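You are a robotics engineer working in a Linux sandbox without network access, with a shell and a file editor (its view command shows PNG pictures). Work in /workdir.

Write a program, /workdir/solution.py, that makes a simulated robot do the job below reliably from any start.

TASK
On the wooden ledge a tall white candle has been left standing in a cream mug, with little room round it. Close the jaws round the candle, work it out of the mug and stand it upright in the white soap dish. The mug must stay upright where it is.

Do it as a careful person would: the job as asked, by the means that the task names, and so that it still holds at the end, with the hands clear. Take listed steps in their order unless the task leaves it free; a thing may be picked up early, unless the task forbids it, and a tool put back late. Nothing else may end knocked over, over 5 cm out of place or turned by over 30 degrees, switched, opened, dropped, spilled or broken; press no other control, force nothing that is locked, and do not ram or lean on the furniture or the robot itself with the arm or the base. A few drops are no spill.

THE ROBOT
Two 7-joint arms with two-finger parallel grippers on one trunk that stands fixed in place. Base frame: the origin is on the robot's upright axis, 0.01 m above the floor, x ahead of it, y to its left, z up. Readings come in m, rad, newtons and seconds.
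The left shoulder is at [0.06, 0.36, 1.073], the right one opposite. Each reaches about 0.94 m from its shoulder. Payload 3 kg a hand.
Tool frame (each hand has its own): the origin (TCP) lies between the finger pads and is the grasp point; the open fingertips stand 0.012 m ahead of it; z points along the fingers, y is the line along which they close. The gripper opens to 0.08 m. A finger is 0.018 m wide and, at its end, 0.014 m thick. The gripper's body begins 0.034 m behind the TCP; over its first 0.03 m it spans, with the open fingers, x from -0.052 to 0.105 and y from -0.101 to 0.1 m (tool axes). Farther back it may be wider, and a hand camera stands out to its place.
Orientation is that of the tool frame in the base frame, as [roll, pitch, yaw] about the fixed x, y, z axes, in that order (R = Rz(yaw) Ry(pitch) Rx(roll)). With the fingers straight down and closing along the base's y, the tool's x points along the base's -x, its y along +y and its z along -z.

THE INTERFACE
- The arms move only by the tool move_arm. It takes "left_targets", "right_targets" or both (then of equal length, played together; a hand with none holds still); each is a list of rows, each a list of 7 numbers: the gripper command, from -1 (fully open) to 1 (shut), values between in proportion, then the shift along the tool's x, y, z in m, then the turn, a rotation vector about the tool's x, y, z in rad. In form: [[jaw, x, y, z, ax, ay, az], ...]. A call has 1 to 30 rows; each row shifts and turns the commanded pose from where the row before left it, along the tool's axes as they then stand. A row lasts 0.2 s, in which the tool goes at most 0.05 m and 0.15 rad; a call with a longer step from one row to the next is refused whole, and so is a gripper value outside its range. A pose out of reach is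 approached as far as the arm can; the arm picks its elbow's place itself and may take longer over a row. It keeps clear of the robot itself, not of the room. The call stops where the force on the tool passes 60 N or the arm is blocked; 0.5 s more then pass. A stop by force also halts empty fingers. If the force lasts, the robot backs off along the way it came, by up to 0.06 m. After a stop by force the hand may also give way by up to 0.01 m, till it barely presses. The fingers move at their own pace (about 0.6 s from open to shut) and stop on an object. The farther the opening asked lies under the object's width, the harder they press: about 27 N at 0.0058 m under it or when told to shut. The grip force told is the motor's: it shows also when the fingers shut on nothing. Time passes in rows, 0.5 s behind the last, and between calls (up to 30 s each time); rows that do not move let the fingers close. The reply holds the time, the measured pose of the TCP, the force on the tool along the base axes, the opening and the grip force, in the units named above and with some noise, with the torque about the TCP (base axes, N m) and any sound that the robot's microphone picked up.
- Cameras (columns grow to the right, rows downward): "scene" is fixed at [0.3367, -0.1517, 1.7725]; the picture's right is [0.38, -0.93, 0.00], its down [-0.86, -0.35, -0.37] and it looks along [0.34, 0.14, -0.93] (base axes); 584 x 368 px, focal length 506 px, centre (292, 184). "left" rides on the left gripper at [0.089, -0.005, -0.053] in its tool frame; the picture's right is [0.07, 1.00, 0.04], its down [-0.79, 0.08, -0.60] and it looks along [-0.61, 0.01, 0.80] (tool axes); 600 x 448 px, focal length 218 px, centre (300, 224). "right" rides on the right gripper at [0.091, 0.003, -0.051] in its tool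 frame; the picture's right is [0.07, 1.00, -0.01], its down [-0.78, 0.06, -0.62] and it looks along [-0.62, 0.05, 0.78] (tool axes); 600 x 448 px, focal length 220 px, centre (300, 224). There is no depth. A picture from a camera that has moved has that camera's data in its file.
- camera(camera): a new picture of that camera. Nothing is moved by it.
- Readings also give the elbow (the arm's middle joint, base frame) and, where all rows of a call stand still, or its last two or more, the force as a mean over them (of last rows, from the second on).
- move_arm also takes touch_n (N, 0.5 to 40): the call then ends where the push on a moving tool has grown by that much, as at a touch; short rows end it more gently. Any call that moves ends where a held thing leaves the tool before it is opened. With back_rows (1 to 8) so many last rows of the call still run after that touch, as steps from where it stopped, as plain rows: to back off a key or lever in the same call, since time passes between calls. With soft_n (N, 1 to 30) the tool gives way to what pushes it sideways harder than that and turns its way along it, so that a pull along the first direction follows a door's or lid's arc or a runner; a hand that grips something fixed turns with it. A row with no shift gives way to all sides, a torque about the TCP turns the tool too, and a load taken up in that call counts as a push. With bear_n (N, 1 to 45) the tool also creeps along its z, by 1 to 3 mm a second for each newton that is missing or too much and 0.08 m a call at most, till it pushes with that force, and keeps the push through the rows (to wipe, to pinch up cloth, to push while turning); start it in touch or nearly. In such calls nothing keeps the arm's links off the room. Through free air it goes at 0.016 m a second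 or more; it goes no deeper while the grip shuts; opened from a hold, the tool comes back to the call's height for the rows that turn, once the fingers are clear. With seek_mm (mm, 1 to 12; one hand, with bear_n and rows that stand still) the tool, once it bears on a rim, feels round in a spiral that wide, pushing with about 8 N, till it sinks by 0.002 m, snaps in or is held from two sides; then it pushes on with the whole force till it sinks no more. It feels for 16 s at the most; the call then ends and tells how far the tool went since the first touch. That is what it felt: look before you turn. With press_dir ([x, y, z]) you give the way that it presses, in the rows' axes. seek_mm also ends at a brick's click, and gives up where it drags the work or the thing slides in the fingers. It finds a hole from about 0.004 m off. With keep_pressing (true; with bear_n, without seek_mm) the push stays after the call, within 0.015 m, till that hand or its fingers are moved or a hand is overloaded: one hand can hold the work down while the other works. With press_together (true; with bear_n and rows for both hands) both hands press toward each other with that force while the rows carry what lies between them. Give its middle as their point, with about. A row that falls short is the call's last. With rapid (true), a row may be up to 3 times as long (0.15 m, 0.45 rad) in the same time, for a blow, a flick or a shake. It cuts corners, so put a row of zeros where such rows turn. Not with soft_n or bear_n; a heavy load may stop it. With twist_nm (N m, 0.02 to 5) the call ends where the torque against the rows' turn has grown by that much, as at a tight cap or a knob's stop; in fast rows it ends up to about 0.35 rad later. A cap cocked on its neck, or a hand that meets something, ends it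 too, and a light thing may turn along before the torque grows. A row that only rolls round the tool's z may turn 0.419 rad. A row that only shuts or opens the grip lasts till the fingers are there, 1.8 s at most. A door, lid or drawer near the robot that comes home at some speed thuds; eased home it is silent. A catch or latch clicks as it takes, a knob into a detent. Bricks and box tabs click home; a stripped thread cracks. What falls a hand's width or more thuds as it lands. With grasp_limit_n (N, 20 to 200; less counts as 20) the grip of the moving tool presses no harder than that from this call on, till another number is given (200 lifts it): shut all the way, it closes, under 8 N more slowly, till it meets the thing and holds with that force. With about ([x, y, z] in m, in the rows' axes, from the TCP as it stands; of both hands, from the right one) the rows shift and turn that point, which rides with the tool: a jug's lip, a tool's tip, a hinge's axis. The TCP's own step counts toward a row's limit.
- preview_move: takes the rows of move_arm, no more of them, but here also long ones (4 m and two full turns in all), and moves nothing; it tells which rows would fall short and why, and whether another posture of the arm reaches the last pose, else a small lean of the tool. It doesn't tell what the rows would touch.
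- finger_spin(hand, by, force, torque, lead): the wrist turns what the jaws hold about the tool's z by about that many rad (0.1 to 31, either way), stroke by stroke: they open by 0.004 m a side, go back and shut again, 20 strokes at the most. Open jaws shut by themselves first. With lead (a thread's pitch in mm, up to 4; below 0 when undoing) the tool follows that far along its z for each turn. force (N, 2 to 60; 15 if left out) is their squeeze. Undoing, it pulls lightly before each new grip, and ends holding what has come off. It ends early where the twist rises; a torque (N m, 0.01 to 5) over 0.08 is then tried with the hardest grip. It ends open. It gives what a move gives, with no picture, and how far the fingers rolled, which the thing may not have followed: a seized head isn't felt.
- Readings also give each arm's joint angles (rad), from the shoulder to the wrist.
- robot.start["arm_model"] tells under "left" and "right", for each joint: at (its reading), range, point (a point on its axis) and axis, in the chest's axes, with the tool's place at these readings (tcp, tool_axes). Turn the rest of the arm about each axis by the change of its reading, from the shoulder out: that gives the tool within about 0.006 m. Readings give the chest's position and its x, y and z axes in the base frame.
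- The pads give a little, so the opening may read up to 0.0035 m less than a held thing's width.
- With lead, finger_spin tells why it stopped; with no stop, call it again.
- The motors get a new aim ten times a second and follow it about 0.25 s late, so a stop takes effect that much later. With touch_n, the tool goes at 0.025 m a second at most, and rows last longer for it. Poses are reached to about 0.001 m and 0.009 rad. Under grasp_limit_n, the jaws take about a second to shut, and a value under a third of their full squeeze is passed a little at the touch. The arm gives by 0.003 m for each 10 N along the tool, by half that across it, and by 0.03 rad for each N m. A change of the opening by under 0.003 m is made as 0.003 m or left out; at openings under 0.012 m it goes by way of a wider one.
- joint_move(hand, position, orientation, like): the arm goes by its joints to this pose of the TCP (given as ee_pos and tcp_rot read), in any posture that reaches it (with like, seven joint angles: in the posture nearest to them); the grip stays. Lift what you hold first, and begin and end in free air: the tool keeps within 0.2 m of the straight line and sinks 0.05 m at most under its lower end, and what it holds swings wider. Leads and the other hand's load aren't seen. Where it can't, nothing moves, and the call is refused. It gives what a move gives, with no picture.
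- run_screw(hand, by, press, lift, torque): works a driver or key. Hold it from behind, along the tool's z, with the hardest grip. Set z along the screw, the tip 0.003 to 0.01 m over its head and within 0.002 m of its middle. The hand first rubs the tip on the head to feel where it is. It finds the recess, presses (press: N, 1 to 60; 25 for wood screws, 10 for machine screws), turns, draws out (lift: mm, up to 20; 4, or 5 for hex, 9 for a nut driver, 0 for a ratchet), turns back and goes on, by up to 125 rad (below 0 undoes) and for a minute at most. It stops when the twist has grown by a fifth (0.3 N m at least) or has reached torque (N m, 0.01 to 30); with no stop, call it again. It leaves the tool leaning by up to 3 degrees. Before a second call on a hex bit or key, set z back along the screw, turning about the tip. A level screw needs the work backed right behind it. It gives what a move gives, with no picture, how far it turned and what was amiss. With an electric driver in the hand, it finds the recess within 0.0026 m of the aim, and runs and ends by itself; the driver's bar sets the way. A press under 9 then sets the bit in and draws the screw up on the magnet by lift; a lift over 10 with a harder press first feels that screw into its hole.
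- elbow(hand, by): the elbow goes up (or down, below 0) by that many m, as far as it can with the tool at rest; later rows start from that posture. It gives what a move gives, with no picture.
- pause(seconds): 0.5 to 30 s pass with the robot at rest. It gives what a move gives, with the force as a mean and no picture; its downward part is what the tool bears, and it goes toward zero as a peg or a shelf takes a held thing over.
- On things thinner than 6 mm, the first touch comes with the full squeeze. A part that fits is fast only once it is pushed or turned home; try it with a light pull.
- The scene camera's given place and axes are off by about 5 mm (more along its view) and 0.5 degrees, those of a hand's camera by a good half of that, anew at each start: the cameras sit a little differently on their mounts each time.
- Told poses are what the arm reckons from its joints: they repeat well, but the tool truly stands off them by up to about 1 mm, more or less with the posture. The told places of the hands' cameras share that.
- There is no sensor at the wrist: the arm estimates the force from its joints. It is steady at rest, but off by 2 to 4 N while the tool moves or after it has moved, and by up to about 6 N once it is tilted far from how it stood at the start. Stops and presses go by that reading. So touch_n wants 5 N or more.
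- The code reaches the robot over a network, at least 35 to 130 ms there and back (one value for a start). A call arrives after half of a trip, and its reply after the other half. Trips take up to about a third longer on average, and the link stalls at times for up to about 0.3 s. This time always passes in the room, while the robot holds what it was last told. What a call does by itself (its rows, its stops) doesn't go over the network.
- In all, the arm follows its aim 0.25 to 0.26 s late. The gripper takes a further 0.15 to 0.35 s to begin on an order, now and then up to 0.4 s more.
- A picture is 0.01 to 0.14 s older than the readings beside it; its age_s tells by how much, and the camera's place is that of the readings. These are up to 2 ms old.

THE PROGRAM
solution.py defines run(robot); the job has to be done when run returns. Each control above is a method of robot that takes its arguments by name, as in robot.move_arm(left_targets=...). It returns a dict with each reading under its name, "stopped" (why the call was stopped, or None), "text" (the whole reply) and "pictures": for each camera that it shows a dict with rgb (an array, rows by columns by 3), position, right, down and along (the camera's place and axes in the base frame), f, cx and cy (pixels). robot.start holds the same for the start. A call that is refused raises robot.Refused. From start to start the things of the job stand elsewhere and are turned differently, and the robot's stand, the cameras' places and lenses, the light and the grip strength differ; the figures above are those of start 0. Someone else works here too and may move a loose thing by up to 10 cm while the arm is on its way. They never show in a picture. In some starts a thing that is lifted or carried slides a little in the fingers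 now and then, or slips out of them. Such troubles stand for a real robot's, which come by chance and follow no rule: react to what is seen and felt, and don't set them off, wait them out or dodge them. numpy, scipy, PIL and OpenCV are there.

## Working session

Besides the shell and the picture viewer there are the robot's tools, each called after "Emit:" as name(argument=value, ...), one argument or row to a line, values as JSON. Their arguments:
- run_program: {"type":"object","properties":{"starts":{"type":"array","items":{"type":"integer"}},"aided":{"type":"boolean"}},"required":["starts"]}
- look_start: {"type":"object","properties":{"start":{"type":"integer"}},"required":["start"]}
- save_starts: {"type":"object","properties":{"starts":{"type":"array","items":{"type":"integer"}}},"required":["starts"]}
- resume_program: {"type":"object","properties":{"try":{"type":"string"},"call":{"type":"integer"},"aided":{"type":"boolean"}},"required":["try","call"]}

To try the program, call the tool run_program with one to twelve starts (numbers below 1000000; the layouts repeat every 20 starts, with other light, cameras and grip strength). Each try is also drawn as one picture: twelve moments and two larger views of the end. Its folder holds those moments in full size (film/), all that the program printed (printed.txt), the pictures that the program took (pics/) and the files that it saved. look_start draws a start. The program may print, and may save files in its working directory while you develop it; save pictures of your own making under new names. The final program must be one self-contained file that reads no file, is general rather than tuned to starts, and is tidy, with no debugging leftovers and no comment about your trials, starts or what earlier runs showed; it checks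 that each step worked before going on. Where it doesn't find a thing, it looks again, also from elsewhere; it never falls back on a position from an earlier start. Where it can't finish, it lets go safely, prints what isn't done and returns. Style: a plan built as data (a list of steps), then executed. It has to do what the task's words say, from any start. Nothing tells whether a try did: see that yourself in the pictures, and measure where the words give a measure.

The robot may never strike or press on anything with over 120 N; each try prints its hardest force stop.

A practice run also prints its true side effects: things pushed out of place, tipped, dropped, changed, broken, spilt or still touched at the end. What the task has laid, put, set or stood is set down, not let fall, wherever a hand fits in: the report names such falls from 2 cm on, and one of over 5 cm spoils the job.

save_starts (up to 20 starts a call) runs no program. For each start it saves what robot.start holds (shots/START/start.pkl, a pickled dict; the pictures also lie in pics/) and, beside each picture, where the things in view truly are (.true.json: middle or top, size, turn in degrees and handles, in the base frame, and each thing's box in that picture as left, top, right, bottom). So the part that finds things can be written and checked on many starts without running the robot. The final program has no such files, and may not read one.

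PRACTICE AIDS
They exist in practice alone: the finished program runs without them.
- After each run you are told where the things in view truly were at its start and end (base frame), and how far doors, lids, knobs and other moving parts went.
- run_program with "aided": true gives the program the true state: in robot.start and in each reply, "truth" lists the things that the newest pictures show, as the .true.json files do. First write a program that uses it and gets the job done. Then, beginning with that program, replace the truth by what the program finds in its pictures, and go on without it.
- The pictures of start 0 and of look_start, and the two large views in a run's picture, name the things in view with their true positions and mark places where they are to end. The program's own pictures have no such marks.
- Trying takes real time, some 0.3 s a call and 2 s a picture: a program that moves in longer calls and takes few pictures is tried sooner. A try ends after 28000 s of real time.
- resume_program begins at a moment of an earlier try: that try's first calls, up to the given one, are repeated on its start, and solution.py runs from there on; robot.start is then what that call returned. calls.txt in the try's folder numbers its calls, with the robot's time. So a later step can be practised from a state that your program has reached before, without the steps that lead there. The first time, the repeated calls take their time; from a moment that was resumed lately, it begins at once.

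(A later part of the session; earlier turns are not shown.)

```bash
cd /workdir && ls . dev runs && cat dev/vision.py
```

```text
.:
dev
pics
runs
shots
solution.py
start0

dev:
b_006_start21.pkl
b_006_start22.pkl
b_006_start23.pkl
b_006_start25.pkl
b_006_start26.pkl
b_006_start31.pkl
b_006_start36.pkl
b_006_start38.pkl
b_006_start39.pkl
b_006_start40.pkl
collect.py
data.py
g.png
grid.py
kin.py
kin2.py
m_left0.png
m_left1.png
m_right0.png
m_right1.png
m_scene0.png
m_scene1.png
mont.py
shape.py
slides.py
t1.py
t2.py
tab.py
v1.py
v2.py
vision.py

runs:
002_start1
003_start0
003_start4
004_start1
004_start2
004_start3
004_start5
004_start6
004_start7
004_start8
004_start9
005_start1
005_start10
005_start11
005_start12
005_start13
005_start14
005_start15
005_start17
005_start5
005_start9
006_start21
006_start22
006_start23
006_start25
006_start26
006_start31
006_start36
006_start38
006_start39
006_start40
import itertools

import cv2
import numpy as np
from scipy.linalg import block_diag
from scipy.ndimage import map_coordinates
from scipy.spatial.transform import Rotation

UP = np.array([0.0, 0.0, 1.0])

# ------------------------------------------------------------------ the things
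# Usual sizes in metres. Each thing's own size and place are measured in the pictures.
CANDLE_RADIUS, CANDLE_HEIGHT = 0.030, 0.190
MUG_RADIUS, MUG_HEIGHT, MUG_FLOOR = 0.039, 0.095, 0.007
DISH_LENGTH, DISH_WIDTH, DISH_HEIGHT, DISH_FLOOR = 0.110, 0.078, 0.022, 0.004
CAN_RADIUS, CAN_HEIGHT = 0.029, 0.280
ROLLS_RADIUS, ROLLS_HEIGHT, ROLLS_STAGGER = 0.054, 0.282, 0.025
SEARCH_X, SEARCH_Y, SEARCH_Z = (0.54, 0.90), (-0.60, 0.48), (0.905, 0.955)

# A thing is eight numbers: its foot, its lean, its turn, and its width and height over the usual.
X, Y, Z, LEAN_X, LEAN_Y, TURN, WIDE, TALL = range(8)


def arc(radius, height, rounding, first, last, count, centre=(0.0, 0.0)):
    """Outline rows (point, direction, tube radius) along a level arc, pale side to the left."""
    angle = np.radians(np.linspace(first, last, count))
    cos, sin, one, way = np.cos(angle), np.sin(angle), np.ones(count), np.sign(last - first)
    return np.c_[centre[0] + (radius - rounding) * cos, centre[1] + (radius - rounding) * sin,
                 height * one, -way * sin, way * cos, 0 * one, rounding * one]


def line(first, last, rounding, count):
    """Outline rows along a straight tube, pale side to the left."""
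    way = np.subtract(last, first)
    return np.c_[np.linspace(first, last, count),
                 np.tile([*way / np.linalg.norm(way), rounding], (count, 1))]


def flanks(radius, low, high, count):
    """Outline rows up the right flank of an upright cylinder and down its left."""
    return np.r_[line((0, 0, low), (0, 0, high), radius, count),
                 line((0, 0, high), (0, 0, low), radius, count)]


def drum(radius, low, high):
    """Points round both ends of an upright cylinder."""
    return np.vstack([arc(radius, height, 0.0, 0, 340, 18)[:, :3] for height in (low, high)])


def dish_rim(corner=0.015, rounding=0.0015):
    """Outline rows round the rim of the dish, a rectangle with round corners."""
    height = DISH_HEIGHT - rounding
    centres = np.array([(1, 1), (-1, 1), (-1, -1), (1, -1)]) * (
        DISH_LENGTH / 2 - corner, DISH_WIDTH / 2 - corner)
    bends = [arc(corner, height, rounding, 90 * i, 90 * i + 90, 4, c) for i, c in enumerate(centres)]
    sides = [line(bends[i - 1][-1, :3], bends[i][0, :3], rounding, 14)[1:-1] for i in range(4)]
    return np.vstack(bends + sides)


# Round things are described with their x axis towards the camera.
CANDLE_HEAD = np.r_[arc(CANDLE_RADIUS, CANDLE_HEIGHT - 0.003, 0.003, 90, 270, 24),
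                    flanks(CANDLE_RADIUS, 0.105, CANDLE_HEIGHT - 0.006, 18)]
CANDLE_FOOT = np.r_[arc(CANDLE_RADIUS, 0.002, 0.002, -65, 65, 12),
                    flanks(CANDLE_RADIUS, 0.006, 0.1, 18)]
OUTLINES = {
    "candle": np.r_[CANDLE_HEAD, CANDLE_FOOT],
    "mug": np.r_[arc(MUG_RADIUS, MUG_HEIGHT - 0.002, 0.002, 70, -70, 18),
                 arc(MUG_RADIUS, MUG_HEIGHT - 0.002, 0.002, 90, 270, 18),
                 flanks(MUG_RADIUS - 0.001, 0.025, MUG_HEIGHT - 0.005, 12),
                 arc(MUG_RADIUS - 0.002, 0.008, 0.008, -70, 70, 12)],
    "dish": dish_rim(),
    "can": np.r_[arc(CAN_RADIUS, CAN_HEIGHT - 0.002, 0.002, 90, 270, 18),
                 flanks(CAN_RADIUS, 0.03, CAN_HEIGHT - 0.006, 24)],
    "rolls": np.r_[arc(ROLLS_RADIUS, ROLLS_HEIGHT - 0.002, 0.002, 90, 270, 24),
                   arc(0.021, ROLLS_HEIGHT, 0.0, 340, 0, 18),
                   flanks(ROLLS_RADIUS, 0.195, ROLLS_HEIGHT - 0.006, 12)],
}


def place_points(thing, local):
    """Base-frame points for points given from a thing's foot, at its usual size."""
    thing = thing[..., None, :]
    scaled = local * thing[..., [WIDE, WIDE, TALL]]
    lean = thing[..., LEAN_X:TURN]
    dip = np.sum(lean * scaled[..., :2], axis=-1, keepdims=True)
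    return thing[..., :3] + scaled + np.concatenate([lean * scaled[..., 2:], -dip], axis=-1)


def silhouette(name, rows, thing, eye):
    """Points on the outline of one or many things as seen from eye, and the way out at each."""
    turn = thing[..., TURN] if name == "dish" else np.arctan2(eye[1] - thing[..., Y],
                                                              eye[0] - thing[..., X])
    turned = Rotation.from_rotvec(-turn[..., None] * UP).as_matrix()
    centre = place_points(thing, rows[:, :3] @ turned)
    along = rows[:, 3:6] @ turned
    radius = rows[:, 6:] * thing[..., WIDE, None, None]
    out = np.cross(along, eye - centre)
    distance = np.linalg.norm(out, axis=-1, keepdims=True) + 1e-9
    out /= distance
    sine = np.minimum(radius / distance, 1.0)
    out = out * np.sqrt(1 - sine ** 2) + np.cross(out, along) * sine
    return centre + radius * out, out


# ---------------------------------------------------------------------- seeing
EDGE_BLOOM = 0.0
EDGE_WEIGHT = 0.15


def hand_boxes(opening):
    """The fingers, their carriers and the body of a hand, as x, y and z spans in tool axes."""
    boxes = [((-0.03, 0.021), (-0.102, 0.102), (-0.1, -0.033))]
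    for inner in (-opening / 2, opening / 2):
        out = np.copysign(1.0, inner)
        boxes.append(((-0.011, 0.011), (inner - 0.002 * out, inner + 0.017 * out), (-0.012, 0.014)))
        boxes.append(((-0.012, 0.012), (inner + 0.002 * out, inner + 0.028 * out), (-0.04, -0.008)))
    return boxes


class View:
    """A picture, its camera, and the pixels in it that no hand covers."""

    def __init__(self, camera, picture, hands):
        self.camera = camera
        self.focal, self.centre = picture["f"], np.array([picture["cx"], picture["cy"]]) - 0.5
        self.told_eye = np.array(picture["position"], float)
        self.told_axes = np.array([picture[k] for k in ("right", "down", "along")], float).T
        self.eye, self.axes = self.told_eye, self.told_axes
        # Wood and bamboo are dark in blue; wax, china and paper are bright in it.
        self.pale = np.asarray(picture["rgb"], np.float32) @ np.float32([0.0, 0.25, 0.75])
        self.tone = np.log(cv2.GaussianBlur(self.pale, (0, 0), 0.8) + 0.15 * self.pale.mean())
        self.free_depth = np.zeros(self.pale.shape, np.float32)
        self.free_depth[3:-3, 3:-3] = np.inf
        for position, rotation, opening in hands:
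            for box in hand_boxes(opening):
                corners = position + list(itertools.product(*box)) @ rotation.T
                self.free_depth = self.covered(self.free_depth, corners)

    def correct(self, error):
        """Take the camera as shifted and turned by error, in its own axes."""
        self.eye = self.told_eye + self.told_axes @ error[:3]
        self.axes = self.told_axes @ Rotation.from_rotvec(error[3:]).as_matrix()

    def project(self, points):
        local = (points - self.eye) @ self.axes
        return self.centre + self.focal * local[..., :2] / np.maximum(local[..., 2:], 0.003)

    def depth(self, points):
        return (points - self.eye) @ self.axes[:, 2]

    def covered(self, free_depth, corners):
        """How far each pixel sees once the convex body with these corners is in the way, too."""
        body = np.full_like(free_depth, np.inf)
        depth = float(self.depth(corners).mean())
        if depth > 0.01:
            cv2.fillConvexPoly(body, cv2.convexHull(self.project(corners).round().astype(np.int32)), depth)
        return np.minimum(free_depth, body)

    def read(self, image, points):
        """The values of an image of this view at points of the room."""
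        pixel = np.clip(self.project(points) + 0.5, 0, np.subtract(image.shape[::-1], 1)).astype(int)
        return image[pixel[..., 1], pixel[..., 0]]

    def sees(self, points, free_depth):
        depth = self.depth(points)
        return (depth > 0.02) & (depth < self.read(free_depth, points) + 0.015)

    def edges(self, points, out, reach):
        """Near each outline point the step from pale to dark: pixel, normal, contrast, px per m."""
        pixel = self.project(points)
        normal = out @ self.axes[:, :2]
        normal /= np.linalg.norm(normal, axis=1, keepdims=True)
        zoom = np.sum((self.project(points + 1e-3 * out) - pixel) * normal, axis=1) / 1e-3
        steps = np.arange(-16, 16.01, 0.25)
        aside = normal[:, ::-1] * (1, -1)
        probes = pixel[:, None] + steps[:, None] * normal[:, None]
        profile = np.mean([map_coordinates(self.pale, (probes + k * aside[:, None]).T[::-1],
                                           order=1, mode="nearest").T for k in (-1, 0, 1)], axis=0)
        drop, steps = profile[:, :-6] - profile[:, 6:], steps[3:-3]
        width = (1.5 + reach * zoom)[:, None]
        best = np.argmax(drop * np.clip(1.5 - (steps / width) ** 2, 0, 1), axis=1)
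        each = np.arange(len(points))
        peak = np.maximum(drop - 0.5 * drop[each, best, None], 1e-6) * (abs(steps - steps[best, None]) <= 1.5)
        offset = peak @ steps / peak.sum(axis=1)
        contrast = drop[each, best] / (profile[each, best] + 10)
        return pixel + offset[:, None] * normal, normal, contrast, zoom


def likeness(views, name, rows, things, gap):
    """For each of many things, how much paler the pictures are inside its outline than outside."""
    total = np.zeros(len(things))
    for view, first in itertools.product(views, range(0, len(things), 1000)):
        points, out = silhouette(name, rows, things[first:first + 1000], view.eye)
        step = view.read(view.tone, points - gap * out) - view.read(view.tone, points + gap * out)
        votes = np.where(view.sees(points, view.free_depth), np.tanh(step / 0.15), 0.2)
        total[first:first + 1000] += votes.mean(axis=1)
    return total / len(views)


def best_apart(things, scores, count):
    """The best few things that stand apart from one another."""
    chosen = []
    while len(things) and len(chosen) < count:
        chosen.append(things[np.argmax(scores)])
        apart = np.linalg.norm(things[:, :3] - chosen[-1][:3], axis=1) > 0.02
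        things, scores = things[apart], scores[apart]
    return np.array(chosen)


def search(views, name, rows, thing, choices):
    """The likeliest variants of a thing; choices holds the values to try for some of its numbers."""
    grid = np.stack(np.meshgrid(*choices.values()), axis=-1).reshape(-1, len(choices))
    things = np.tile(thing, (len(grid), 1))
    things[:, list(choices)] = grid
    things = best_apart(things, likeness(views, name, rows[::3], things, 0.008), 25)
    strides = np.array([np.eye(8)[k] * (values[1] - values[0]) for k, values in choices.items()])
    strides = np.r_[np.zeros((1, 8)), strides, -strides]
    for share, gap in [(0.5, 0.006)] * 4 + [(0.25, 0.004)] * 5 + [(0.1, 0.003)] * 4:
        near = things[:, None] + share * strides
        scores = likeness(views, name, rows, near.reshape(-1, 8), gap).reshape(len(things), -1)
        things, scores = near[np.arange(len(things)), scores.argmax(axis=1)], scores.max(axis=1)
    return best_apart(things, scores, 3)


class Belief:
    """Candle, mug, dish and the cameras' mounting errors, as one Kalman filter."""

    PARTS = {"candle": slice(0, 8), "mug": slice(8, 16), "dish": slice(16, 24),
             "left": slice(24, 30), "right": slice(30, 36), "scene": slice(36, 42)}
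    SIZE = 42

    def __init__(self):
        self.state, self.spread = np.zeros(self.SIZE), np.zeros((self.SIZE, self.SIZE))
        for camera, shift, turn in (("left", 0.002, 0.004), ("right", 0.002, 0.004), ("scene", 0.006, 0.009)):
            self.doubt(camera, dict(enumerate([shift] * 3 + [turn] * 3)))
        things = ("candle", "mug", "dish")
        for name in things:
            self[name][[Z, WIDE, TALL]] = np.mean(SEARCH_Z), 1.0, 1.0
            self.doubt(name, {Z: 0.0005, WIDE: 0.01, TALL: 0.01})
        self["candle"][Z] += MUG_FLOOR
        self.doubt_along(sum(self.vector(name, {Z: 0.02}) for name in things))
        self.doubt_along(sum(self.vector(name, {WIDE: 0.06, TALL: 0.06}) for name in things))

    def __getitem__(self, part):
        return self.state[self.PARTS[part]]

    def vector(self, part, amounts):
        vector = np.zeros(self.SIZE)
        vector[self.PARTS[part]][list(amounts)] = list(amounts.values())
        return vector

    def doubt_along(self, vector):
        """Allow that the state has changed along this vector, by about its length."""
        self.spread += np.outer(vector, vector)

    def doubt(self, part, amounts):
        """Allow that these numbers of a part have changed, each by about its amount."""
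        self.spread += np.diag(self.vector(part, amounts) ** 2)

    def learn(self, vector, miss, noise):
        """Take in a measurement that found vector . state too small by miss."""
        gain = self.spread @ vector / (vector @ self.spread @ vector + noise ** 2)
        self.state += gain * miss
        self.spread -= np.outer(gain, vector @ self.spread)

    def carry(self, rotation, shift):
        """Move the candle along with the hand that holds it."""
        candle = self["candle"]
        candle[:3] = rotation @ candle[:3] + shift
        candle[LEAN_X:TURN] = (rotation @ [*candle[LEAN_X:TURN], 1.0])[:2]
        change = block_diag(rotation, rotation[:2, :2], np.eye(self.SIZE - 5))
        self.spread = change @ self.spread @ change.T

    def point(self, name, height):
        """The point on a thing's axis at this height of its usual size."""
        return place_points(self[name], height * UP[None])[0]

    def candle_in_mug(self):
        offset = self["candle"][:3] - self.point("mug", MUG_HEIGHT)
        return np.hypot(*offset[:2]) < 0.02 and offset[2] < 0

    def outline(self, view, name):
        """The outline rows of a thing that other things leave open, and the view's free depth."""
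        rows, free_depth = OUTLINES[name], view.free_depth
        sunk = self.point("mug", MUG_HEIGHT)[2] - self["candle"][Z] if self.candle_in_mug() else -0.01
        if name == "candle":
            rows = rows[rows[:, 2] > sunk + 0.01]
        else:
            free_depth = view.covered(free_depth, place_points(
                self["candle"], drum(CANDLE_RADIUS + 0.003, sunk + 0.007, CANDLE_HEIGHT)))
        if name == "dish":
            free_depth = view.covered(free_depth, place_points(
                self["mug"], drum(MUG_RADIUS + 0.003, 0.0, MUG_HEIGHT)))
        overhead = (rows[:, 5] == 0) & (self[name][Z] + rows[:, 2] > view.eye[2] - 0.01)
        return rows[~overhead], free_depth

    def compare(self, view, name, rows, free_depth, reach):
        """A thing's open outline against a picture: slopes and misses over the noise, and merits."""
        error, nudge = self[view.camera], 1e-5
        view.correct(error)
        points, out = silhouette(name, rows, self[name] + nudge * np.eye(9, 8, -1), view.eye)
        visible = view.sees(points[0], free_depth)
        points, out = points[:, visible], out[0, visible]
        found, normal, contrast, zoom = view.edges(points[0], out, reach)
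        pixels = list(view.project(points))
        for change in nudge * np.eye(6):
            view.correct(error + change)
            pixels.append(view.project(points[0]))
        view.correct(error)
        noise = np.hypot(0.3, 0.0003 * zoom)
        misses = (np.sum((found - pixels) * normal, axis=2) - EDGE_BLOOM) / noise
        slopes = np.zeros((len(found), self.SIZE))
        slopes[:, self.PARTS[name]] = (misses[0] - misses[1:9]).T / nudge
        slopes[:, self.PARTS[view.camera]] = (misses[0] - misses[9:]).T / nudge
        merit = np.clip(contrast / 0.12, 0, 1) ** 2 / (1 + (misses[0] / (2 + reach * zoom / noise)) ** 2) ** 2
        return slopes, misses[0], merit

    def fit(self, views, names):
        """Draw these things' outlines onto the edges in the pictures; tells how well each fits."""
        prior = self.state.copy()
        for view in views:
            view.correct(self[view.camera])
        pairs = [(view, name, *self.outline(view, name)) for view in views for name in names]
        for reach in (0.008, 0.005, 0.003, 0.0015, 0.0005, 0.0, 0.0):
            compared = [self.compare(*pair, reach) for pair in pairs]
            slopes, misses, merit = (np.concatenate(part) for part in zip(*compared))
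            weighted = slopes.T * merit * EDGE_WEIGHT
            spread = np.linalg.solve(np.eye(self.SIZE) + self.spread @ weighted @ slopes, self.spread)
            pull = weighted @ (misses + slopes @ (self.state - prior))
            self.state = prior + spread @ pull
        self.spread = (spread + spread.T) / 2
        change = self.state - prior
        surprise = change @ (pull - weighted @ slopes @ change)
        merits = {name: np.concatenate([c[2] for pair, c in zip(pairs, compared) if pair[1] == name]) for name in names}
        self.debug = (surprise, [(p[0].camera[0], p[1][0], len(c[2]), round(float(c[2].mean()), 2) if len(c[2]) else 0) for p, c in zip(pairs, compared)])
        return {name: merit.sum() / max(len(merit), 25) for name, merit in merits.items()}
```

```bash
cd /workdir && cat dev/collect.py && cat dev/t1.py && cat dev/t2.py && cat dev/data.py && cat dev/kin.py
```

```text
import warnings; warnings.simplefilter('ignore')
import numpy as np
from scipy.spatial.transform import Rotation as Rot

def side(yaw, pitch=0.0):
    z = np.array([np.cos(yaw)*np.cos(pitch), np.sin(yaw)*np.cos(pitch), -np.sin(pitch)])
    y = np.array([np.sin(yaw), -np.cos(yaw), 0])
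    return np.c_[np.cross(y, z), y, z]

class Bot:
    def __init__(s, robot):
        s.lines = []; s.r = robot; s.last = robot.start; s.jaw = {'left': -1, 'right': -1}
    def pose(s, h):
        return np.array(s.last[h+'_ee_pos']), Rot.from_euler('xyz', s.last[h+'_tcp_rot']).as_matrix()
    def move(s, h, p, R=None, step=0.03, **kw):
        p0, R0 = s.pose(h)
        R = R0 if R is None else R
        rv = Rot.from_matrix(R0.T@R).as_rotvec()
        n = int(max(1, np.ceil(np.linalg.norm(p-p0)/step), np.ceil(np.linalg.norm(rv)/0.12)))
        rows = []
        for i in range(n):
            Ri = R0@Rot.from_rotvec(rv*i/n).as_matrix()
            rows.append([s.jaw[h], *(Ri.T@(p-p0)/n), *(rv/n)])
        for i in range(0, n, 30):
            s.last = s.r.move_arm(**{h+'_targets': np.array(rows[i:i+30]).tolist()}, **kw)
            if s.last['stopped']: break
        s.log(h)
    def log(s, h):
        o = s.last; T = {x['name']: x for x in o['truth']}
        extra = {k: v for k, v in o.items() if not k.startswith(('left', 'right', 'chest', 'text', 'truth', 'clock', 'pictures', 'stopped'))}
        s.lines.append(f"{o['clock']} {h[0]} {o['right_ee_pos']} F{o['right_wrist_force'][2]} w{o['right_grip_width']} g{o['right_grasp_force']} " + ' '.join(f"{n[:1]}{T[n]['centre']}t{T[n]['tilt']}" for n in ['tall pillar candle', 'mug', 'soap dish'] if n in T) + f" {o['stopped'] or ''} {extra or ''}")
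        open('log.txt', 'w').write('\n'.join(s.lines)+'\n')
    def look(s, *cams):
        for c in cams: o = s.r.camera(camera=c)
        return o


def down(yaw, lean):
    return Rot.from_euler('z', yaw).as_matrix()@Rot.from_euler('y', -lean).as_matrix()@np.diag([-1., 1, -1])
def run(robot):
    import pickle
    b = Bot(robot); rec = []
    def tr(o): return {x['name']: x for x in o['truth']}
    T = tr(robot.start)
    def shot(tag, *cams):
        for c in cams:
            o = robot.camera(camera=c); T.update(tr(o))
            rec.append(dict(tag=tag, cam=c, reply=o, last={k: v for k, v in b.last.items() if k != 'pictures'}, T=dict(T)))
    def plan(c):
        az = np.arctan2(c[1]+.36, c[0]-.06)
        return side(az+np.radians(16))
    def aim():
        T.update(tr(b.last))
        c = T['tall pillar candle']
        return np.array([*c['centre'][:2], c['foot_top_z'][1]-0.04]), plan(c['centre'])
    b.move('left', np.array([0.40, 0.13, 1.29]), down(-0.3, 0.35))
    b.move('right', np.array([0.44, -0.28, 1.29]), down(0.2, 0.35))
    shot('survey', 'scene', 'left', 'right')
    d = T['soap dish']; R = plan(d['centre'])
    p = np.array(d['centre'])-0.17*R[:, 2]+[0, 0, 0.24]
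    R2 = R@Rot.from_euler('y', -0.35).as_matrix()
    b.last = robot.joint_move(hand='right', position=p.tolist(), orientation=Rot.from_matrix(R2).as_euler('xyz').tolist(), like=[-0.2, 0.0, 0.4, 2.4, 2.5, 0.8, 0.2]); b.log('j')
    shot('dish0', 'right')
    b.move('right', np.array(d['centre'])-0.10*R[:, 2]+[0, 0, 0.13], R)
    shot('dish1', 'right')
    b.move('right', np.array(d['centre'])-0.16*R[:, 2]+[0, 0, 0.2], R)
    g, R = aim()
    b.move('right', g-0.14*R[:, 2]+[0, 0, 0.07], R)
    shot('c0', 'right')
    g, R = aim()
    b.move('right', g-0.065*R[:, 2], R)
    shot('c1', 'right')
    b.move('right', g-0.004*R[:, 2], R, step=0.01)
    shot('c2', 'right')
    b.jaw['right'] = 1
    b.last = robot.move_arm(right_targets=[[1, 0, 0, 0, 0, 0, 0]]*2); b.log('g')
    p, _ = b.pose('right')
    b.move('right', p+[0, 0, 0.12], R, step=0.005, touch_n=15)
    shot('lift', 'right', 'left')
    if b.last['stopped']:
        print(b.last['stopped']); b.last = robot.pause(seconds=1); b.log('p'); pickle.dump(rec, open('rec.pkl', 'wb')); return
    d = T['soap dish']; R = plan(d['centre'])
    pl = np.array([0.41, min(d['centre'][1]+0.35, 0.17), 1.17])
    q = np.array([*d['centre'][:2], p[2]])-0.004*R[:, 2]
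    b.move('right', q+[0, 0, 0.12], R, step=0.02)
    b.move('left', pl, down(np.arctan2(d['centre'][1]-pl[1], d['centre'][0]-pl[0]), 0.45))
    b.move('right', q+[0, 0, 0.04], R, step=0.02)
    shot('hover', 'right', 'left')
    yaw = np.radians(d['yaw']); off = [0.003, 0.005, 0.007, -0.004][int(d['yaw']) % 4]
    q = q+off*np.array([-np.sin(yaw), np.cos(yaw), 0]); print('off', off)
    b.move('right', q+[0, 0, 0.04], R, step=0.02)
    b.move('right', q+[0, 0, -0.015], R, step=0.003, touch_n=8)
    b.jaw['right'] = -1
    b.last = robot.move_arm(right_targets=[[-1, 0, 0, 0, 0, 0, 0]]*2); b.log('o')
    b.move('right', b.pose('right')[0]-0.1*R[:, 2], R, step=0.02)
    shot('end', 'right')
    pickle.dump(rec, open('rec.pkl', 'wb'))
from shape import *
import copy,time
np.set_printoptions(precision=1,suppress=True,linewidth=200)
def err(a,t):
    e=(a-t)*1000;e[TURN]=(np.degrees(a[TURN]-t[TURN])+90)%180-90;return e
def span(lo,hi,st): return np.arange(lo,hi+st/2,st)
def survey(views,verbose=False):
    b=Belief()
    xy={X:span(*SEARCH_X,.012),Y:span(*SEARCH_Y,.012)}
    c=search(views,'dish',OUTLINES['dish'],b['dish'],{**xy,Z:[.92,.94],TURN:span(0,2.9,np.pi/10)})
    res=[]
    for t in c:
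        k=copy.deepcopy(b);k['dish'][[X,Y,TURN]]=t[[X,Y,TURN]];dz=t[Z]-k['dish'][Z]
        for n in('dish','mug','candle'):k[n][Z]+=dz
        k.doubt('dish',{X:.02,Y:.02,TURN:.2});q=k.fit(views,['dish']);res.append((q['dish'],k))
    if verbose:print('  dish',[round(r[0],2) for r in res],np.round(likeness(views,'dish',OUTLINES['dish'],c,.004)*100),res[0][1].debug)
    b=max(res,key=lambda r:r[0])[1]
    for v in views:v.correct(b[v.camera])
    c=search(views,'candle',CANDLE_HEAD,b['candle'],{**xy,Z:b['candle'][Z]+np.array([-.005,.005])})
    res=[]
    for t in c:
        k=copy.deepcopy(b)
        for n in('candle','mug'):k[n][:2]=t[:2]
        for a in(X,Y):k.doubt_along(k.vector('candle',{a:.02})+k.vector('mug',{a:.02}))
        k.doubt('candle',{X:.002,Y:.002,LEAN_X:.002,LEAN_Y:.002})
        q=k.fit(views,['candle','mug']);res.append((q['candle']+q['mug'],k))
    if verbose:print('  candle',[round(r[0]/2,2) for r in res],np.round(likeness(views,'candle',CANDLE_HEAD,c,.004)*100),res[0][1].debug)
    return max(res,key=lambda r:r[0])[1]
if __name__=='__main__':
  for n,rec in recs():
    t0=time.time()
    views=[view(r) for r in rec[:3]];T=true(rec[2]['T'])
    b=survey(views,True)
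    print(n,'dish',err(b['dish'],T['dish'])[[0,1,2,5,6]],'candle',err(b['candle'],T['candle'])[[0,1,2,6,7]],round(time.time()-t0,1))
    pickle.dump(b,open(f'dev/b_{n}.pkl','wb'))
from t1 import *
DATA=[(n,rec,[view(r) for r in rec]) for n,rec in recs()]
def seq(n,rec,views,verbose=True,skip=(),walk=.0003,log=None,fresh=False):
    b=survey(views[:3]) if fresh else pickle.load(open(f'dev/b_{n}.pkl','rb'));out={};held=None
    for r,v in zip(rec[3:],views[3:]):
        tag=r['tag'];T=true(r['T']);p,R,w=hands(r['last'])[1]
        if tag=='end' or (n[-2:]=='23' and tag=='hover'):break
        if tag=='c2':pg,Rg=p,R
        if (tag,r['cam']) in skip:continue
        if tag=='lift' and held is None:
            b.doubt('candle',{X:.002,Y:.002,LEAN_X:.005,LEAN_Y:.005});b.doubt('mug',{X:.001,Y:.001})
            y=Rg[:,1]
            for h in(0,.15):
                b.learn(b.vector('candle',{X:y[0],Y:y[1],LEAN_X:h*y[0],LEAN_Y:h*y[1]}),(pg-b.point('candle',h))@y,.0003)
            out['w']=np.array([(T['candle'][WIDE]*.06-w)*1000,r['last']['right_grasp_force']])
            held=(pg,Rg)
        if held is not None and r['cam']=='right':
            D=R@held[1].T;b.carry(D,p-D@held[0]);held=(p,R)
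            z=R[:,2];h=p[2]-b['candle'][Z]
            v.correct(b['right'])
            b['candle'][Z]=search([v],'candle',CANDLE_HEAD,b['candle'],{Z:b['candle'][Z]+span(-.06,.004,.004)})[0][Z]
            b.doubt('candle',{Z:.005})
            b.doubt_along(b.vector('candle',{X:z[0],Y:z[1]})*.001)
            b.doubt_along(b.vector('candle',{X:-h*z[0],Y:-h*z[1],LEAN_X:z[0],LEAN_Y:z[1]})*.01)
        b.doubt(r['cam'],{0:walk,1:walk,2:walk})
        names={'dish0':['dish','candle','mug'],'dish1':['dish','candle','mug'],'c0':['candle','mug'],'c1':['candle','mug'],'c2':['candle']}.get(tag,['candle'] if r['cam']=='right' else ['candle','dish','mug'])
        b.fit([v],names)
        if log is not None:
            for nm in names:
                rows,fd=b.outline(v,nm);P,o=silhouette(nm,rows,b[nm],v.eye);vis=v.sees(P,fd)
                f,nr,c,zm=v.edges(P[vis],o[vis],0.001);m=np.sum((f-v.project(P[vis]))*nr,1)
                for row,mm,cc,zz in zip(rows[vis],m,c,zm):log.append((nm,int(np.where((OUTLINES[nm]==row).all(1))[0][0]),mm,cc,zz,tag+r['cam'][0]))
        ec,ed=err(b['candle'],T['candle']),err(b['dish'],T['dish'])
        ec[:3]=(b.point('candle',.095)-r['T']['tall pillar candle']['centre'])*1000
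        out[tag+r['cam'][0]]=np.r_[ec[:3]@R,ed[:3]@R,ec[6:],ed[6]]
        if verbose:print('  ',tag,r['cam'][0],out[tag+r['cam'][0]],round(b.debug[0],1),b.debug[1])
    out['cam']=np.r_[b['right'],b['left']]*1000
    return out
if __name__=='__main__':
    log=[];O=[]
    for n,rec,views in DATA:
        o=seq(n,rec,views,False,log=log,fresh=True);O.append(o)
        h=o.get('hoverl',np.zeros(9));g=o.get('hoverr',h)
        print(n[-2:],'c1',o['c1r'][:3],'rel',g[:3]-g[3:6],h[:3]-h[3:6],'size',h[6:],'w',o['w'])
    print('cam rms',np.sqrt(np.mean([o['cam']**2 for o in O],0)))
    for nm in('candle','mug','dish'):
        L=np.array([l[1:5] for l in log if l[0]==nm and l[3]>.12])
        print(nm,np.array([np.median((L[:,1]/L[:,3])[L[:,0]==i])*1000 if (L[:,0]==i).sum()>3 else np.nan for i in range(len(OUTLINES[nm]))]))
        print('  by zoom',[round(float(np.median(L[(L[:,3]>a)&(L[:,3]<c),1])),2) for a,c in[(0,600),(600,900),(900,1400),(1400,9000)]])
import pickle,glob,numpy as np,cv2
def recs(pat='runs/006*'):
    for f in sorted(glob.glob(pat+'/rec.pkl')):
        yield f.split('/')[1],pickle.load(open(f,'rb'))
def proj(p,X):
    d=np.asarray(X)-p['position'];z=d@p['along']
    return np.stack([p['cx']+p['f']*(d@p['right'])/z,p['cy']+p['f']*(d@p['down'])/z],-1)
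import pickle, numpy as np, sys
from scipy.spatial.transform import Rotation as Rot
from scipy.optimize import least_squares
sys.path.insert(0,'dev')
from tab import truth
def fk(m,q):
    R=np.eye(3);t=np.zeros(3);pts=[]
    for i in range(7):
        p=np.array(m['point'][i]);a=np.array(m['axis'][i]);a=a/np.linalg.norm(a)
        pts.append(R@p+t)
        Ri=Rot.from_rotvec(a*(q[i]-m['at'][i])).as_matrix()
        t=t+R@(p-Ri@p);R=R@Ri
    off=np.array([0,0,1.073])
    return R@np.array(m['tcp'])+t+off,R@np.array(m['tool_axes']).T,np.array(pts)+off
def ik(m,p,R,q0):
    lo,hi=np.array(m['range']).T
    def f(q):
        a,B,_=fk(m,q)
        return np.r_[(a-p)*10,Rot.from_matrix(B@R.T).as_rotvec()*3,0.05*((q-(lo+hi)/2)/(hi-lo)*2)**3]
    r=least_squares(f,np.clip(q0,lo+1e-3,hi-1e-3),bounds=(lo,hi))
    return r.x,np.linalg.norm(r.fun[:6])
def side(yaw,pitch=0):
    z=np.array([np.cos(yaw)*np.cos(pitch),np.sin(yaw)*np.cos(pitch),-np.sin(pitch)])
    y=np.array([np.sin(yaw),-np.cos(yaw),0]);return np.c_[np.cross(y,z),y,z]
if __name__=='__main__':
  np.set_printoptions(precision=2,suppress=True,linewidth=200)
  for s in [0,2,3,11,18,4]:
    d=pickle.load(open(f'shots/{s}/start.pkl','rb'));m=d['arm_model']['right']
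    T={t['name']:t for t in truth(s)}
    for n in ['tall pillar candle','soap dish']:
        c=T[n]['centre']
        q,e=ik(m,np.array([c[0],c[1],1.22]),np.diag([-1,1,-1.]),m['at']);print(s,n,'topdown',round(e,3))
        for yaw in [0,20,40]:
          for q5 in [0,-2,2]:
            q0=np.array(m['at']);q0[6]=-2.5;q0[5]=0;q0[4]=q5
            q,e=ik(m,np.array([c[0],c[1],1.08]),side(np.radians(yaw)),q0)
            P=fk(m,q)[2]
            print('   ',yaw,q,round(e,3),'elbow',P[3],'wrist',P[5])
```

```bash
cd /workdir && cat dev/shape.py dev/grid.py dev/tab.py; python3 dev/tab.py | head -60
```

```text
from data import *; from grid import grid
import vision as V, sys
from vision import *
from scipy.optimize import least_squares
def hands(l): return [(np.array(l[h+'_ee_pos']),Rotation.from_euler('xyz',l[h+'_tcp_rot']).as_matrix(),l[h+'_grip_width']) for h in('left','right')]
def view(r): return View(r['cam'],r['reply']['pictures'][r['cam']],hands(r['last']))
def true(T):
    c,m,d=T['tall pillar candle'],T['mug'],T['soap dish'];s=c['size'][2]/.19
    a=np.radians(m['yaw'])
    return dict(candle=np.array([*c['centre'][:2],(c['centre'][2]+sum(c['foot_top_z']))/3-.095*s,0,0,0,s,s]),
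      mug=np.array([m['centre'][0]-.019*s*np.cos(a),m['centre'][1]-.019*s*np.sin(a),m['foot_top_z'][0],0,0,0,s,s]),
      dish=np.array([*d['centre'][:2],d['foot_top_z'][0],0,0,np.radians(d['yaw']),s,s]))
def draw(r,v,things,k=3,crop=None):
    im=r['reply']['pictures'][r['cam']]['rgb'][:,:,::-1].copy()
    im[v.free==0]=im[v.free==0]*[1,.6,.6]
    im=cv2.resize(im,None,fx=k,fy=k,interpolation=cv2.INTER_CUBIC);A=[]
    for n,t in things.items():
        P,o=silhouette(n,OUTLINES[n],t,v.eye)
        e=v.edges(P,o,0.003)
        for u,w in zip(v.project(P),e[0]):
            cv2.circle(im,tuple(((u+.5)*k).astype(int).tolist()),1,(0,0,255),-1);cv2.circle(im,tuple(((w+.5)*k).astype(int).tolist()),1,(0,255,0),-1)
        if crop and n in crop:A.append(v.project(P))
    if crop:
        A=np.vstack(A);lo=np.maximum((A.min(0)-12)*k,0).astype(int);hi=((A.max(0)+12)*k).astype(int);im=im[lo[1]:hi[1],lo[0]:hi[0]]
    return im
if __name__=='__main__':
    ims=[]
    for n,rec in recs():
        if n[-2:] in('22','38'):
            for r in rec:
                for tag,cam,names,k in [('dish1','right',['dish'],4),('c1','right',['candle','mug'],2),('lift','right',None,1)]:
                    if (r['tag'],r['cam'])==(tag,cam):
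                        t=true(r['T']);ims.append(draw(r,view(r),{a:t[a] for a in names or ['candle']},k,names))
    grid(ims,'dev/g.png',3,560,480)
import sys, cv2, numpy as np
def grid(ims,out,cols=3,w=600,h=448):
    T=[]
    for im in ims:
        if isinstance(im,str):
            n=im; im=cv2.imread(im); cv2.putText(im,n.replace('runs/','').replace('/pics',''),(5,15),0,0.5,(0,255,255),1)
        k=min(w/im.shape[1],h/im.shape[0]); 
        if k!=1: im=cv2.resize(im,None,fx=k,fy=k,interpolation=cv2.INTER_AREA if k<1 else cv2.INTER_CUBIC)
        t=np.zeros((h,w,3),np.uint8);t[:im.shape[0],:im.shape[1]]=im[:h,:w];T.append(t)
    while len(T)%cols:T.append(T[0]*0)
    cv2.imwrite(out,np.vstack([np.hstack(T[i:i+cols]) for i in range(0,len(T),cols)]))
if __name__=='__main__':
    grid(sys.argv[2:],'dev/g.png',int(sys.argv[1]))
import pickle, json, numpy as np,sys
def truth(s):
    out={}
    for cam in ['scene','left','right']:
        for t in json.load(open(f'shots/{s}/pics/000_{cam}.true.json'))['things']:
            out[(t['name'],tuple(t['centre']))]=t
    return list(out.values())
if __name__=='__main__':
  for name in ['tall pillar candle','mug','soap dish','air freshener can','toilet roll']:
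    print(name)
    for s in range(20):
        for t in truth(s):
            if t['name']==name and (name!='toilet roll' or t['centre'][2]>1.1): print(s,t['centre'],t['size'],t['yaw'],t['tilt'],t['foot_top_z'],t.get('handles',''))
  print({t['name'] for s in range(20) for t in truth(s)})
  for s in range(20):
    d=pickle.load(open(f'shots/{s}/start.pkl','rb'))
    p=d['pictures']['scene']
    print(s,d['left_ee_pos'],d['left_tcp_rot'],d['right_ee_pos'],d['right_tcp_rot'],d['chest position'],p['position'],p['f'],p['rgb'].shape,d['pictures']['right']['f'],d['pictures']['right']['rgb'].shape)
tall pillar candle
0 [0.664, -0.021, 1.018] [0.057, 0.057, 0.181] -20.0 0 [0.927, 1.109] 
1 [0.708, 0.073, 1.039] [0.062, 0.062, 0.195] -3.0 0 [0.942, 1.137] 
2 [0.762, 0.065, 1.023] [0.06, 0.06, 0.19] 9.0 0 [0.929, 1.118] 
3 [0.713, -0.113, 1.038] [0.061, 0.061, 0.192] -23.0 0 [0.942, 1.134] 
4 [0.764, -0.027, 1.032] [0.062, 0.062, 0.195] -11.0 0 [0.934, 1.129] 
5 [0.709, 0.094, 1.031] [0.056, 0.056, 0.178] -8.0 0 [0.942, 1.12] 
6 [0.722, -0.035, 1.029] [0.064, 0.064, 0.203] 13.0 0 [0.928, 1.131] 
7 [0.724, -0.015, 1.035] [0.057, 0.057, 0.179] 6.0 0 [0.945, 1.125] 
8 [0.757, -0.027, 1.036] [0.058, 0.058, 0.184] 13.0 0 [0.944, 1.128] 
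9 [0.652, -0.034, 1.04] [0.064, 0.064, 0.202] -18.0 0 [0.939, 1.141] 
10 [0.682, -0.161, 1.039] [0.06, 0.06, 0.19] 11.0 0 [0.944, 1.134] 
11 [0.72, 0.159, 1.03] [0.063, 0.063, 0.198] 3.0 0 [0.931, 1.129] 
12 [0.674, -0.03, 1.028] [0.061, 0.061, 0.193] 8.0 0 [0.931, 1.124] 
13 [0.708, -0.13, 1.031] [0.063, 0.063, 0.198] -13.0 0 [0.932, 1.13] 
14 [0.705, 0.015, 1.027] [0.057, 0.057, 0.181] 8.0 0 [0.936, 1.117] 
15 [0.665, 0.015, 1.023] [0.058, 0.058, 0.184] 5.0 0 [0.931, 1.115] 
16 [0.752, -0.104, 1.022] [0.057, 0.057, 0.181] -8.0 0 [0.932, 1.113] 
17 [0.662, 0.02, 1.031] [0.059, 0.059, 0.188] 14.0 0 [0.937, 1.125] 
18 [0.713, -0.057, 1.026] [0.059, 0.059, 0.186] 17.0 0 [0.933, 1.119] 
19 [0.702, 0.077, 1.03] [0.065, 0.065, 0.205] 2.0 0 [0.928, 1.133] 
mug
0 [0.67, -0.004, 0.966] [0.111, 0.074, 0.091] 70.0 0 [0.92, 1.011] [[0.688, 0.044, 0.973]]
1 [0.709, 0.091, 0.983] [0.119, 0.08, 0.097] 87.0 0 [0.935, 1.032] [[0.711, 0.146, 0.992]]
2 [0.759, 0.082, 0.969] [0.116, 0.078, 0.095] 99.0 0 [0.922, 1.017] [[0.75, 0.135, 0.977]]
3 [0.72, -0.097, 0.983] [0.117, 0.079, 0.096] 67.0 0 [0.935, 1.031] [[0.741, -0.047, 0.991]]
4 [0.767, -0.009, 0.976] [0.119, 0.08, 0.097] 79.0 0 [0.927, 1.024] [[0.777, 0.045, 0.984]]
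5 [0.711, 0.111, 0.98] [0.109, 0.073, 0.089] 82.0 0 [0.935, 1.025] [[0.719, 0.16, 0.987]]
6 [0.717, -0.016, 0.971] [0.124, 0.083, 0.102] 103.0 0 [0.92, 1.022] [[0.704, 0.04, 0.98]]
7 [0.723, 0.002, 0.984] [0.109, 0.074, 0.09] 96.0 0 [0.939, 1.028] [[0.718, 0.052, 0.991]]
8 [0.753, -0.01, 0.984] [0.112, 0.075, 0.092] 103.0 0 [0.938, 1.03] [[0.742, 0.04, 0.991]]
9 [0.658, -0.016, 0.982] [0.123, 0.083, 0.101] 72.0 0 [0.932, 1.032] [[0.675, 0.038, 0.991]]
10 [0.678, -0.143, 0.985] [0.116, 0.078, 0.095] 101.0 0 [0.937, 1.032] [[0.668, -0.091, 0.992]]
11 [0.719, 0.178, 0.973] [0.121, 0.081, 0.099] 93.0 0 [0.923, 1.023] [[0.716, 0.234, 0.981]]
12 [0.671, -0.012, 0.972] [0.118, 0.079, 0.097] 98.0 0 [0.924, 1.021] [[0.664, 0.042, 0.98]]
13 [0.712, -0.112, 0.974] [0.121, 0.081, 0.099] 77.0 0 [0.925, 1.024] [[0.725, -0.058, 0.983]]
14 [0.702, 0.032, 0.975] [0.11, 0.074, 0.091] 98.0 0 [0.93, 1.02] [[0.695, 0.082, 0.982]]
15 [0.664, 0.032, 0.971] [0.112, 0.075, 0.092] 95.0 0 [0.925, 1.017] [[0.659, 0.084, 0.978]]
16 [0.754, -0.088, 0.97] [0.11, 0.074, 0.09] 82.0 0 [0.925, 1.015] [[0.761, -0.037, 0.978]]
17 [0.657, 0.037, 0.977] [0.115, 0.077, 0.094] 104.0 0 [0.93, 1.024] [[0.644, 0.089, 0.985]]
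18 [0.708, -0.04, 0.973] [0.113, 0.076, 0.093] 107.0 0 [0.927, 1.019] [[0.693, 0.01, 0.981]]
19 [0.701, 0.097, 0.972] [0.125, 0.084, 0.102] 92.0 0 [0.92, 1.023] [[0.699, 0.154, 0.98]]
soap dish
0 [0.658, -0.145, 0.931] [0.105, 0.074, 0.021] 122.0 0 [0.92, 0.941] 
1 [0.705, -0.298, 0.946] [0.113, 0.08, 0.023] 26.0 0 [0.935, 0.957] 
2 [0.735, -0.162, 0.933] [0.11, 0.078, 0.022] 79.0 0 [0.922, 0.944] 
3 [0.68, -0.412, 0.946] [0.111, 0.079, 0.022] 72.0 0 [0.935, 0.957] 
4 [0.796, -0.326, 0.938] [0.113, 0.08, 0.023] -156.0 0 [0.927, 0.949] 
5 [0.712, -0.065, 0.946] [0.103, 0.073, 0.021] -75.0 0 [0.935, 0.956] 
6 [0.663, -0.396, 0.932] [0.118, 0.083, 0.024] -89.0 0 [0.92, 0.944] 
7 [0.697, -0.329, 0.949] [0.104, 0.074, 0.021] 87.0 0 [0.939, 0.959] 
8 [0.687, -0.235, 0.948] [0.106, 0.075, 0.021] 60.0 0 [0.938, 0.959] 
9 [0.665, -0.273, 0.943] [0.117, 0.083, 0.023] -163.0 0 [0.932, 0.955] 
10 [0.666, -0.356, 0.948] [0.11, 0.078, 0.022] 129.0 0 [0.937, 0.959] 
11 [0.712, -0.21, 0.935] [0.115, 0.081, 0.023] -40.0 0 [0.923, 0.946] 
12 [0.693, -0.191, 0.935] [0.112, 0.079, 0.022] 22.0 0 [0.924, 0.946] 
13 [0.709, -0.382, 0.936] [0.115, 0.081, 0.023] -174.0 0 [0.925, 0.948] 
14 [0.694, -0.134, 0.94] [0.105, 0.074, 0.021] -22.0 0 [0.93, 0.951] 
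15 [0.639, -0.121, 0.935] [0.106, 0.075, 0.021] 124.0 0 [0.925, 0.946] 
16 [0.731, -0.208, 0.935] [0.105, 0.074, 0.021] -15.0 0 [0.925, 0.946] Exception ignored on flushing sys.stdout:
BrokenPipeError: [Errno 32] Broken pipe
```

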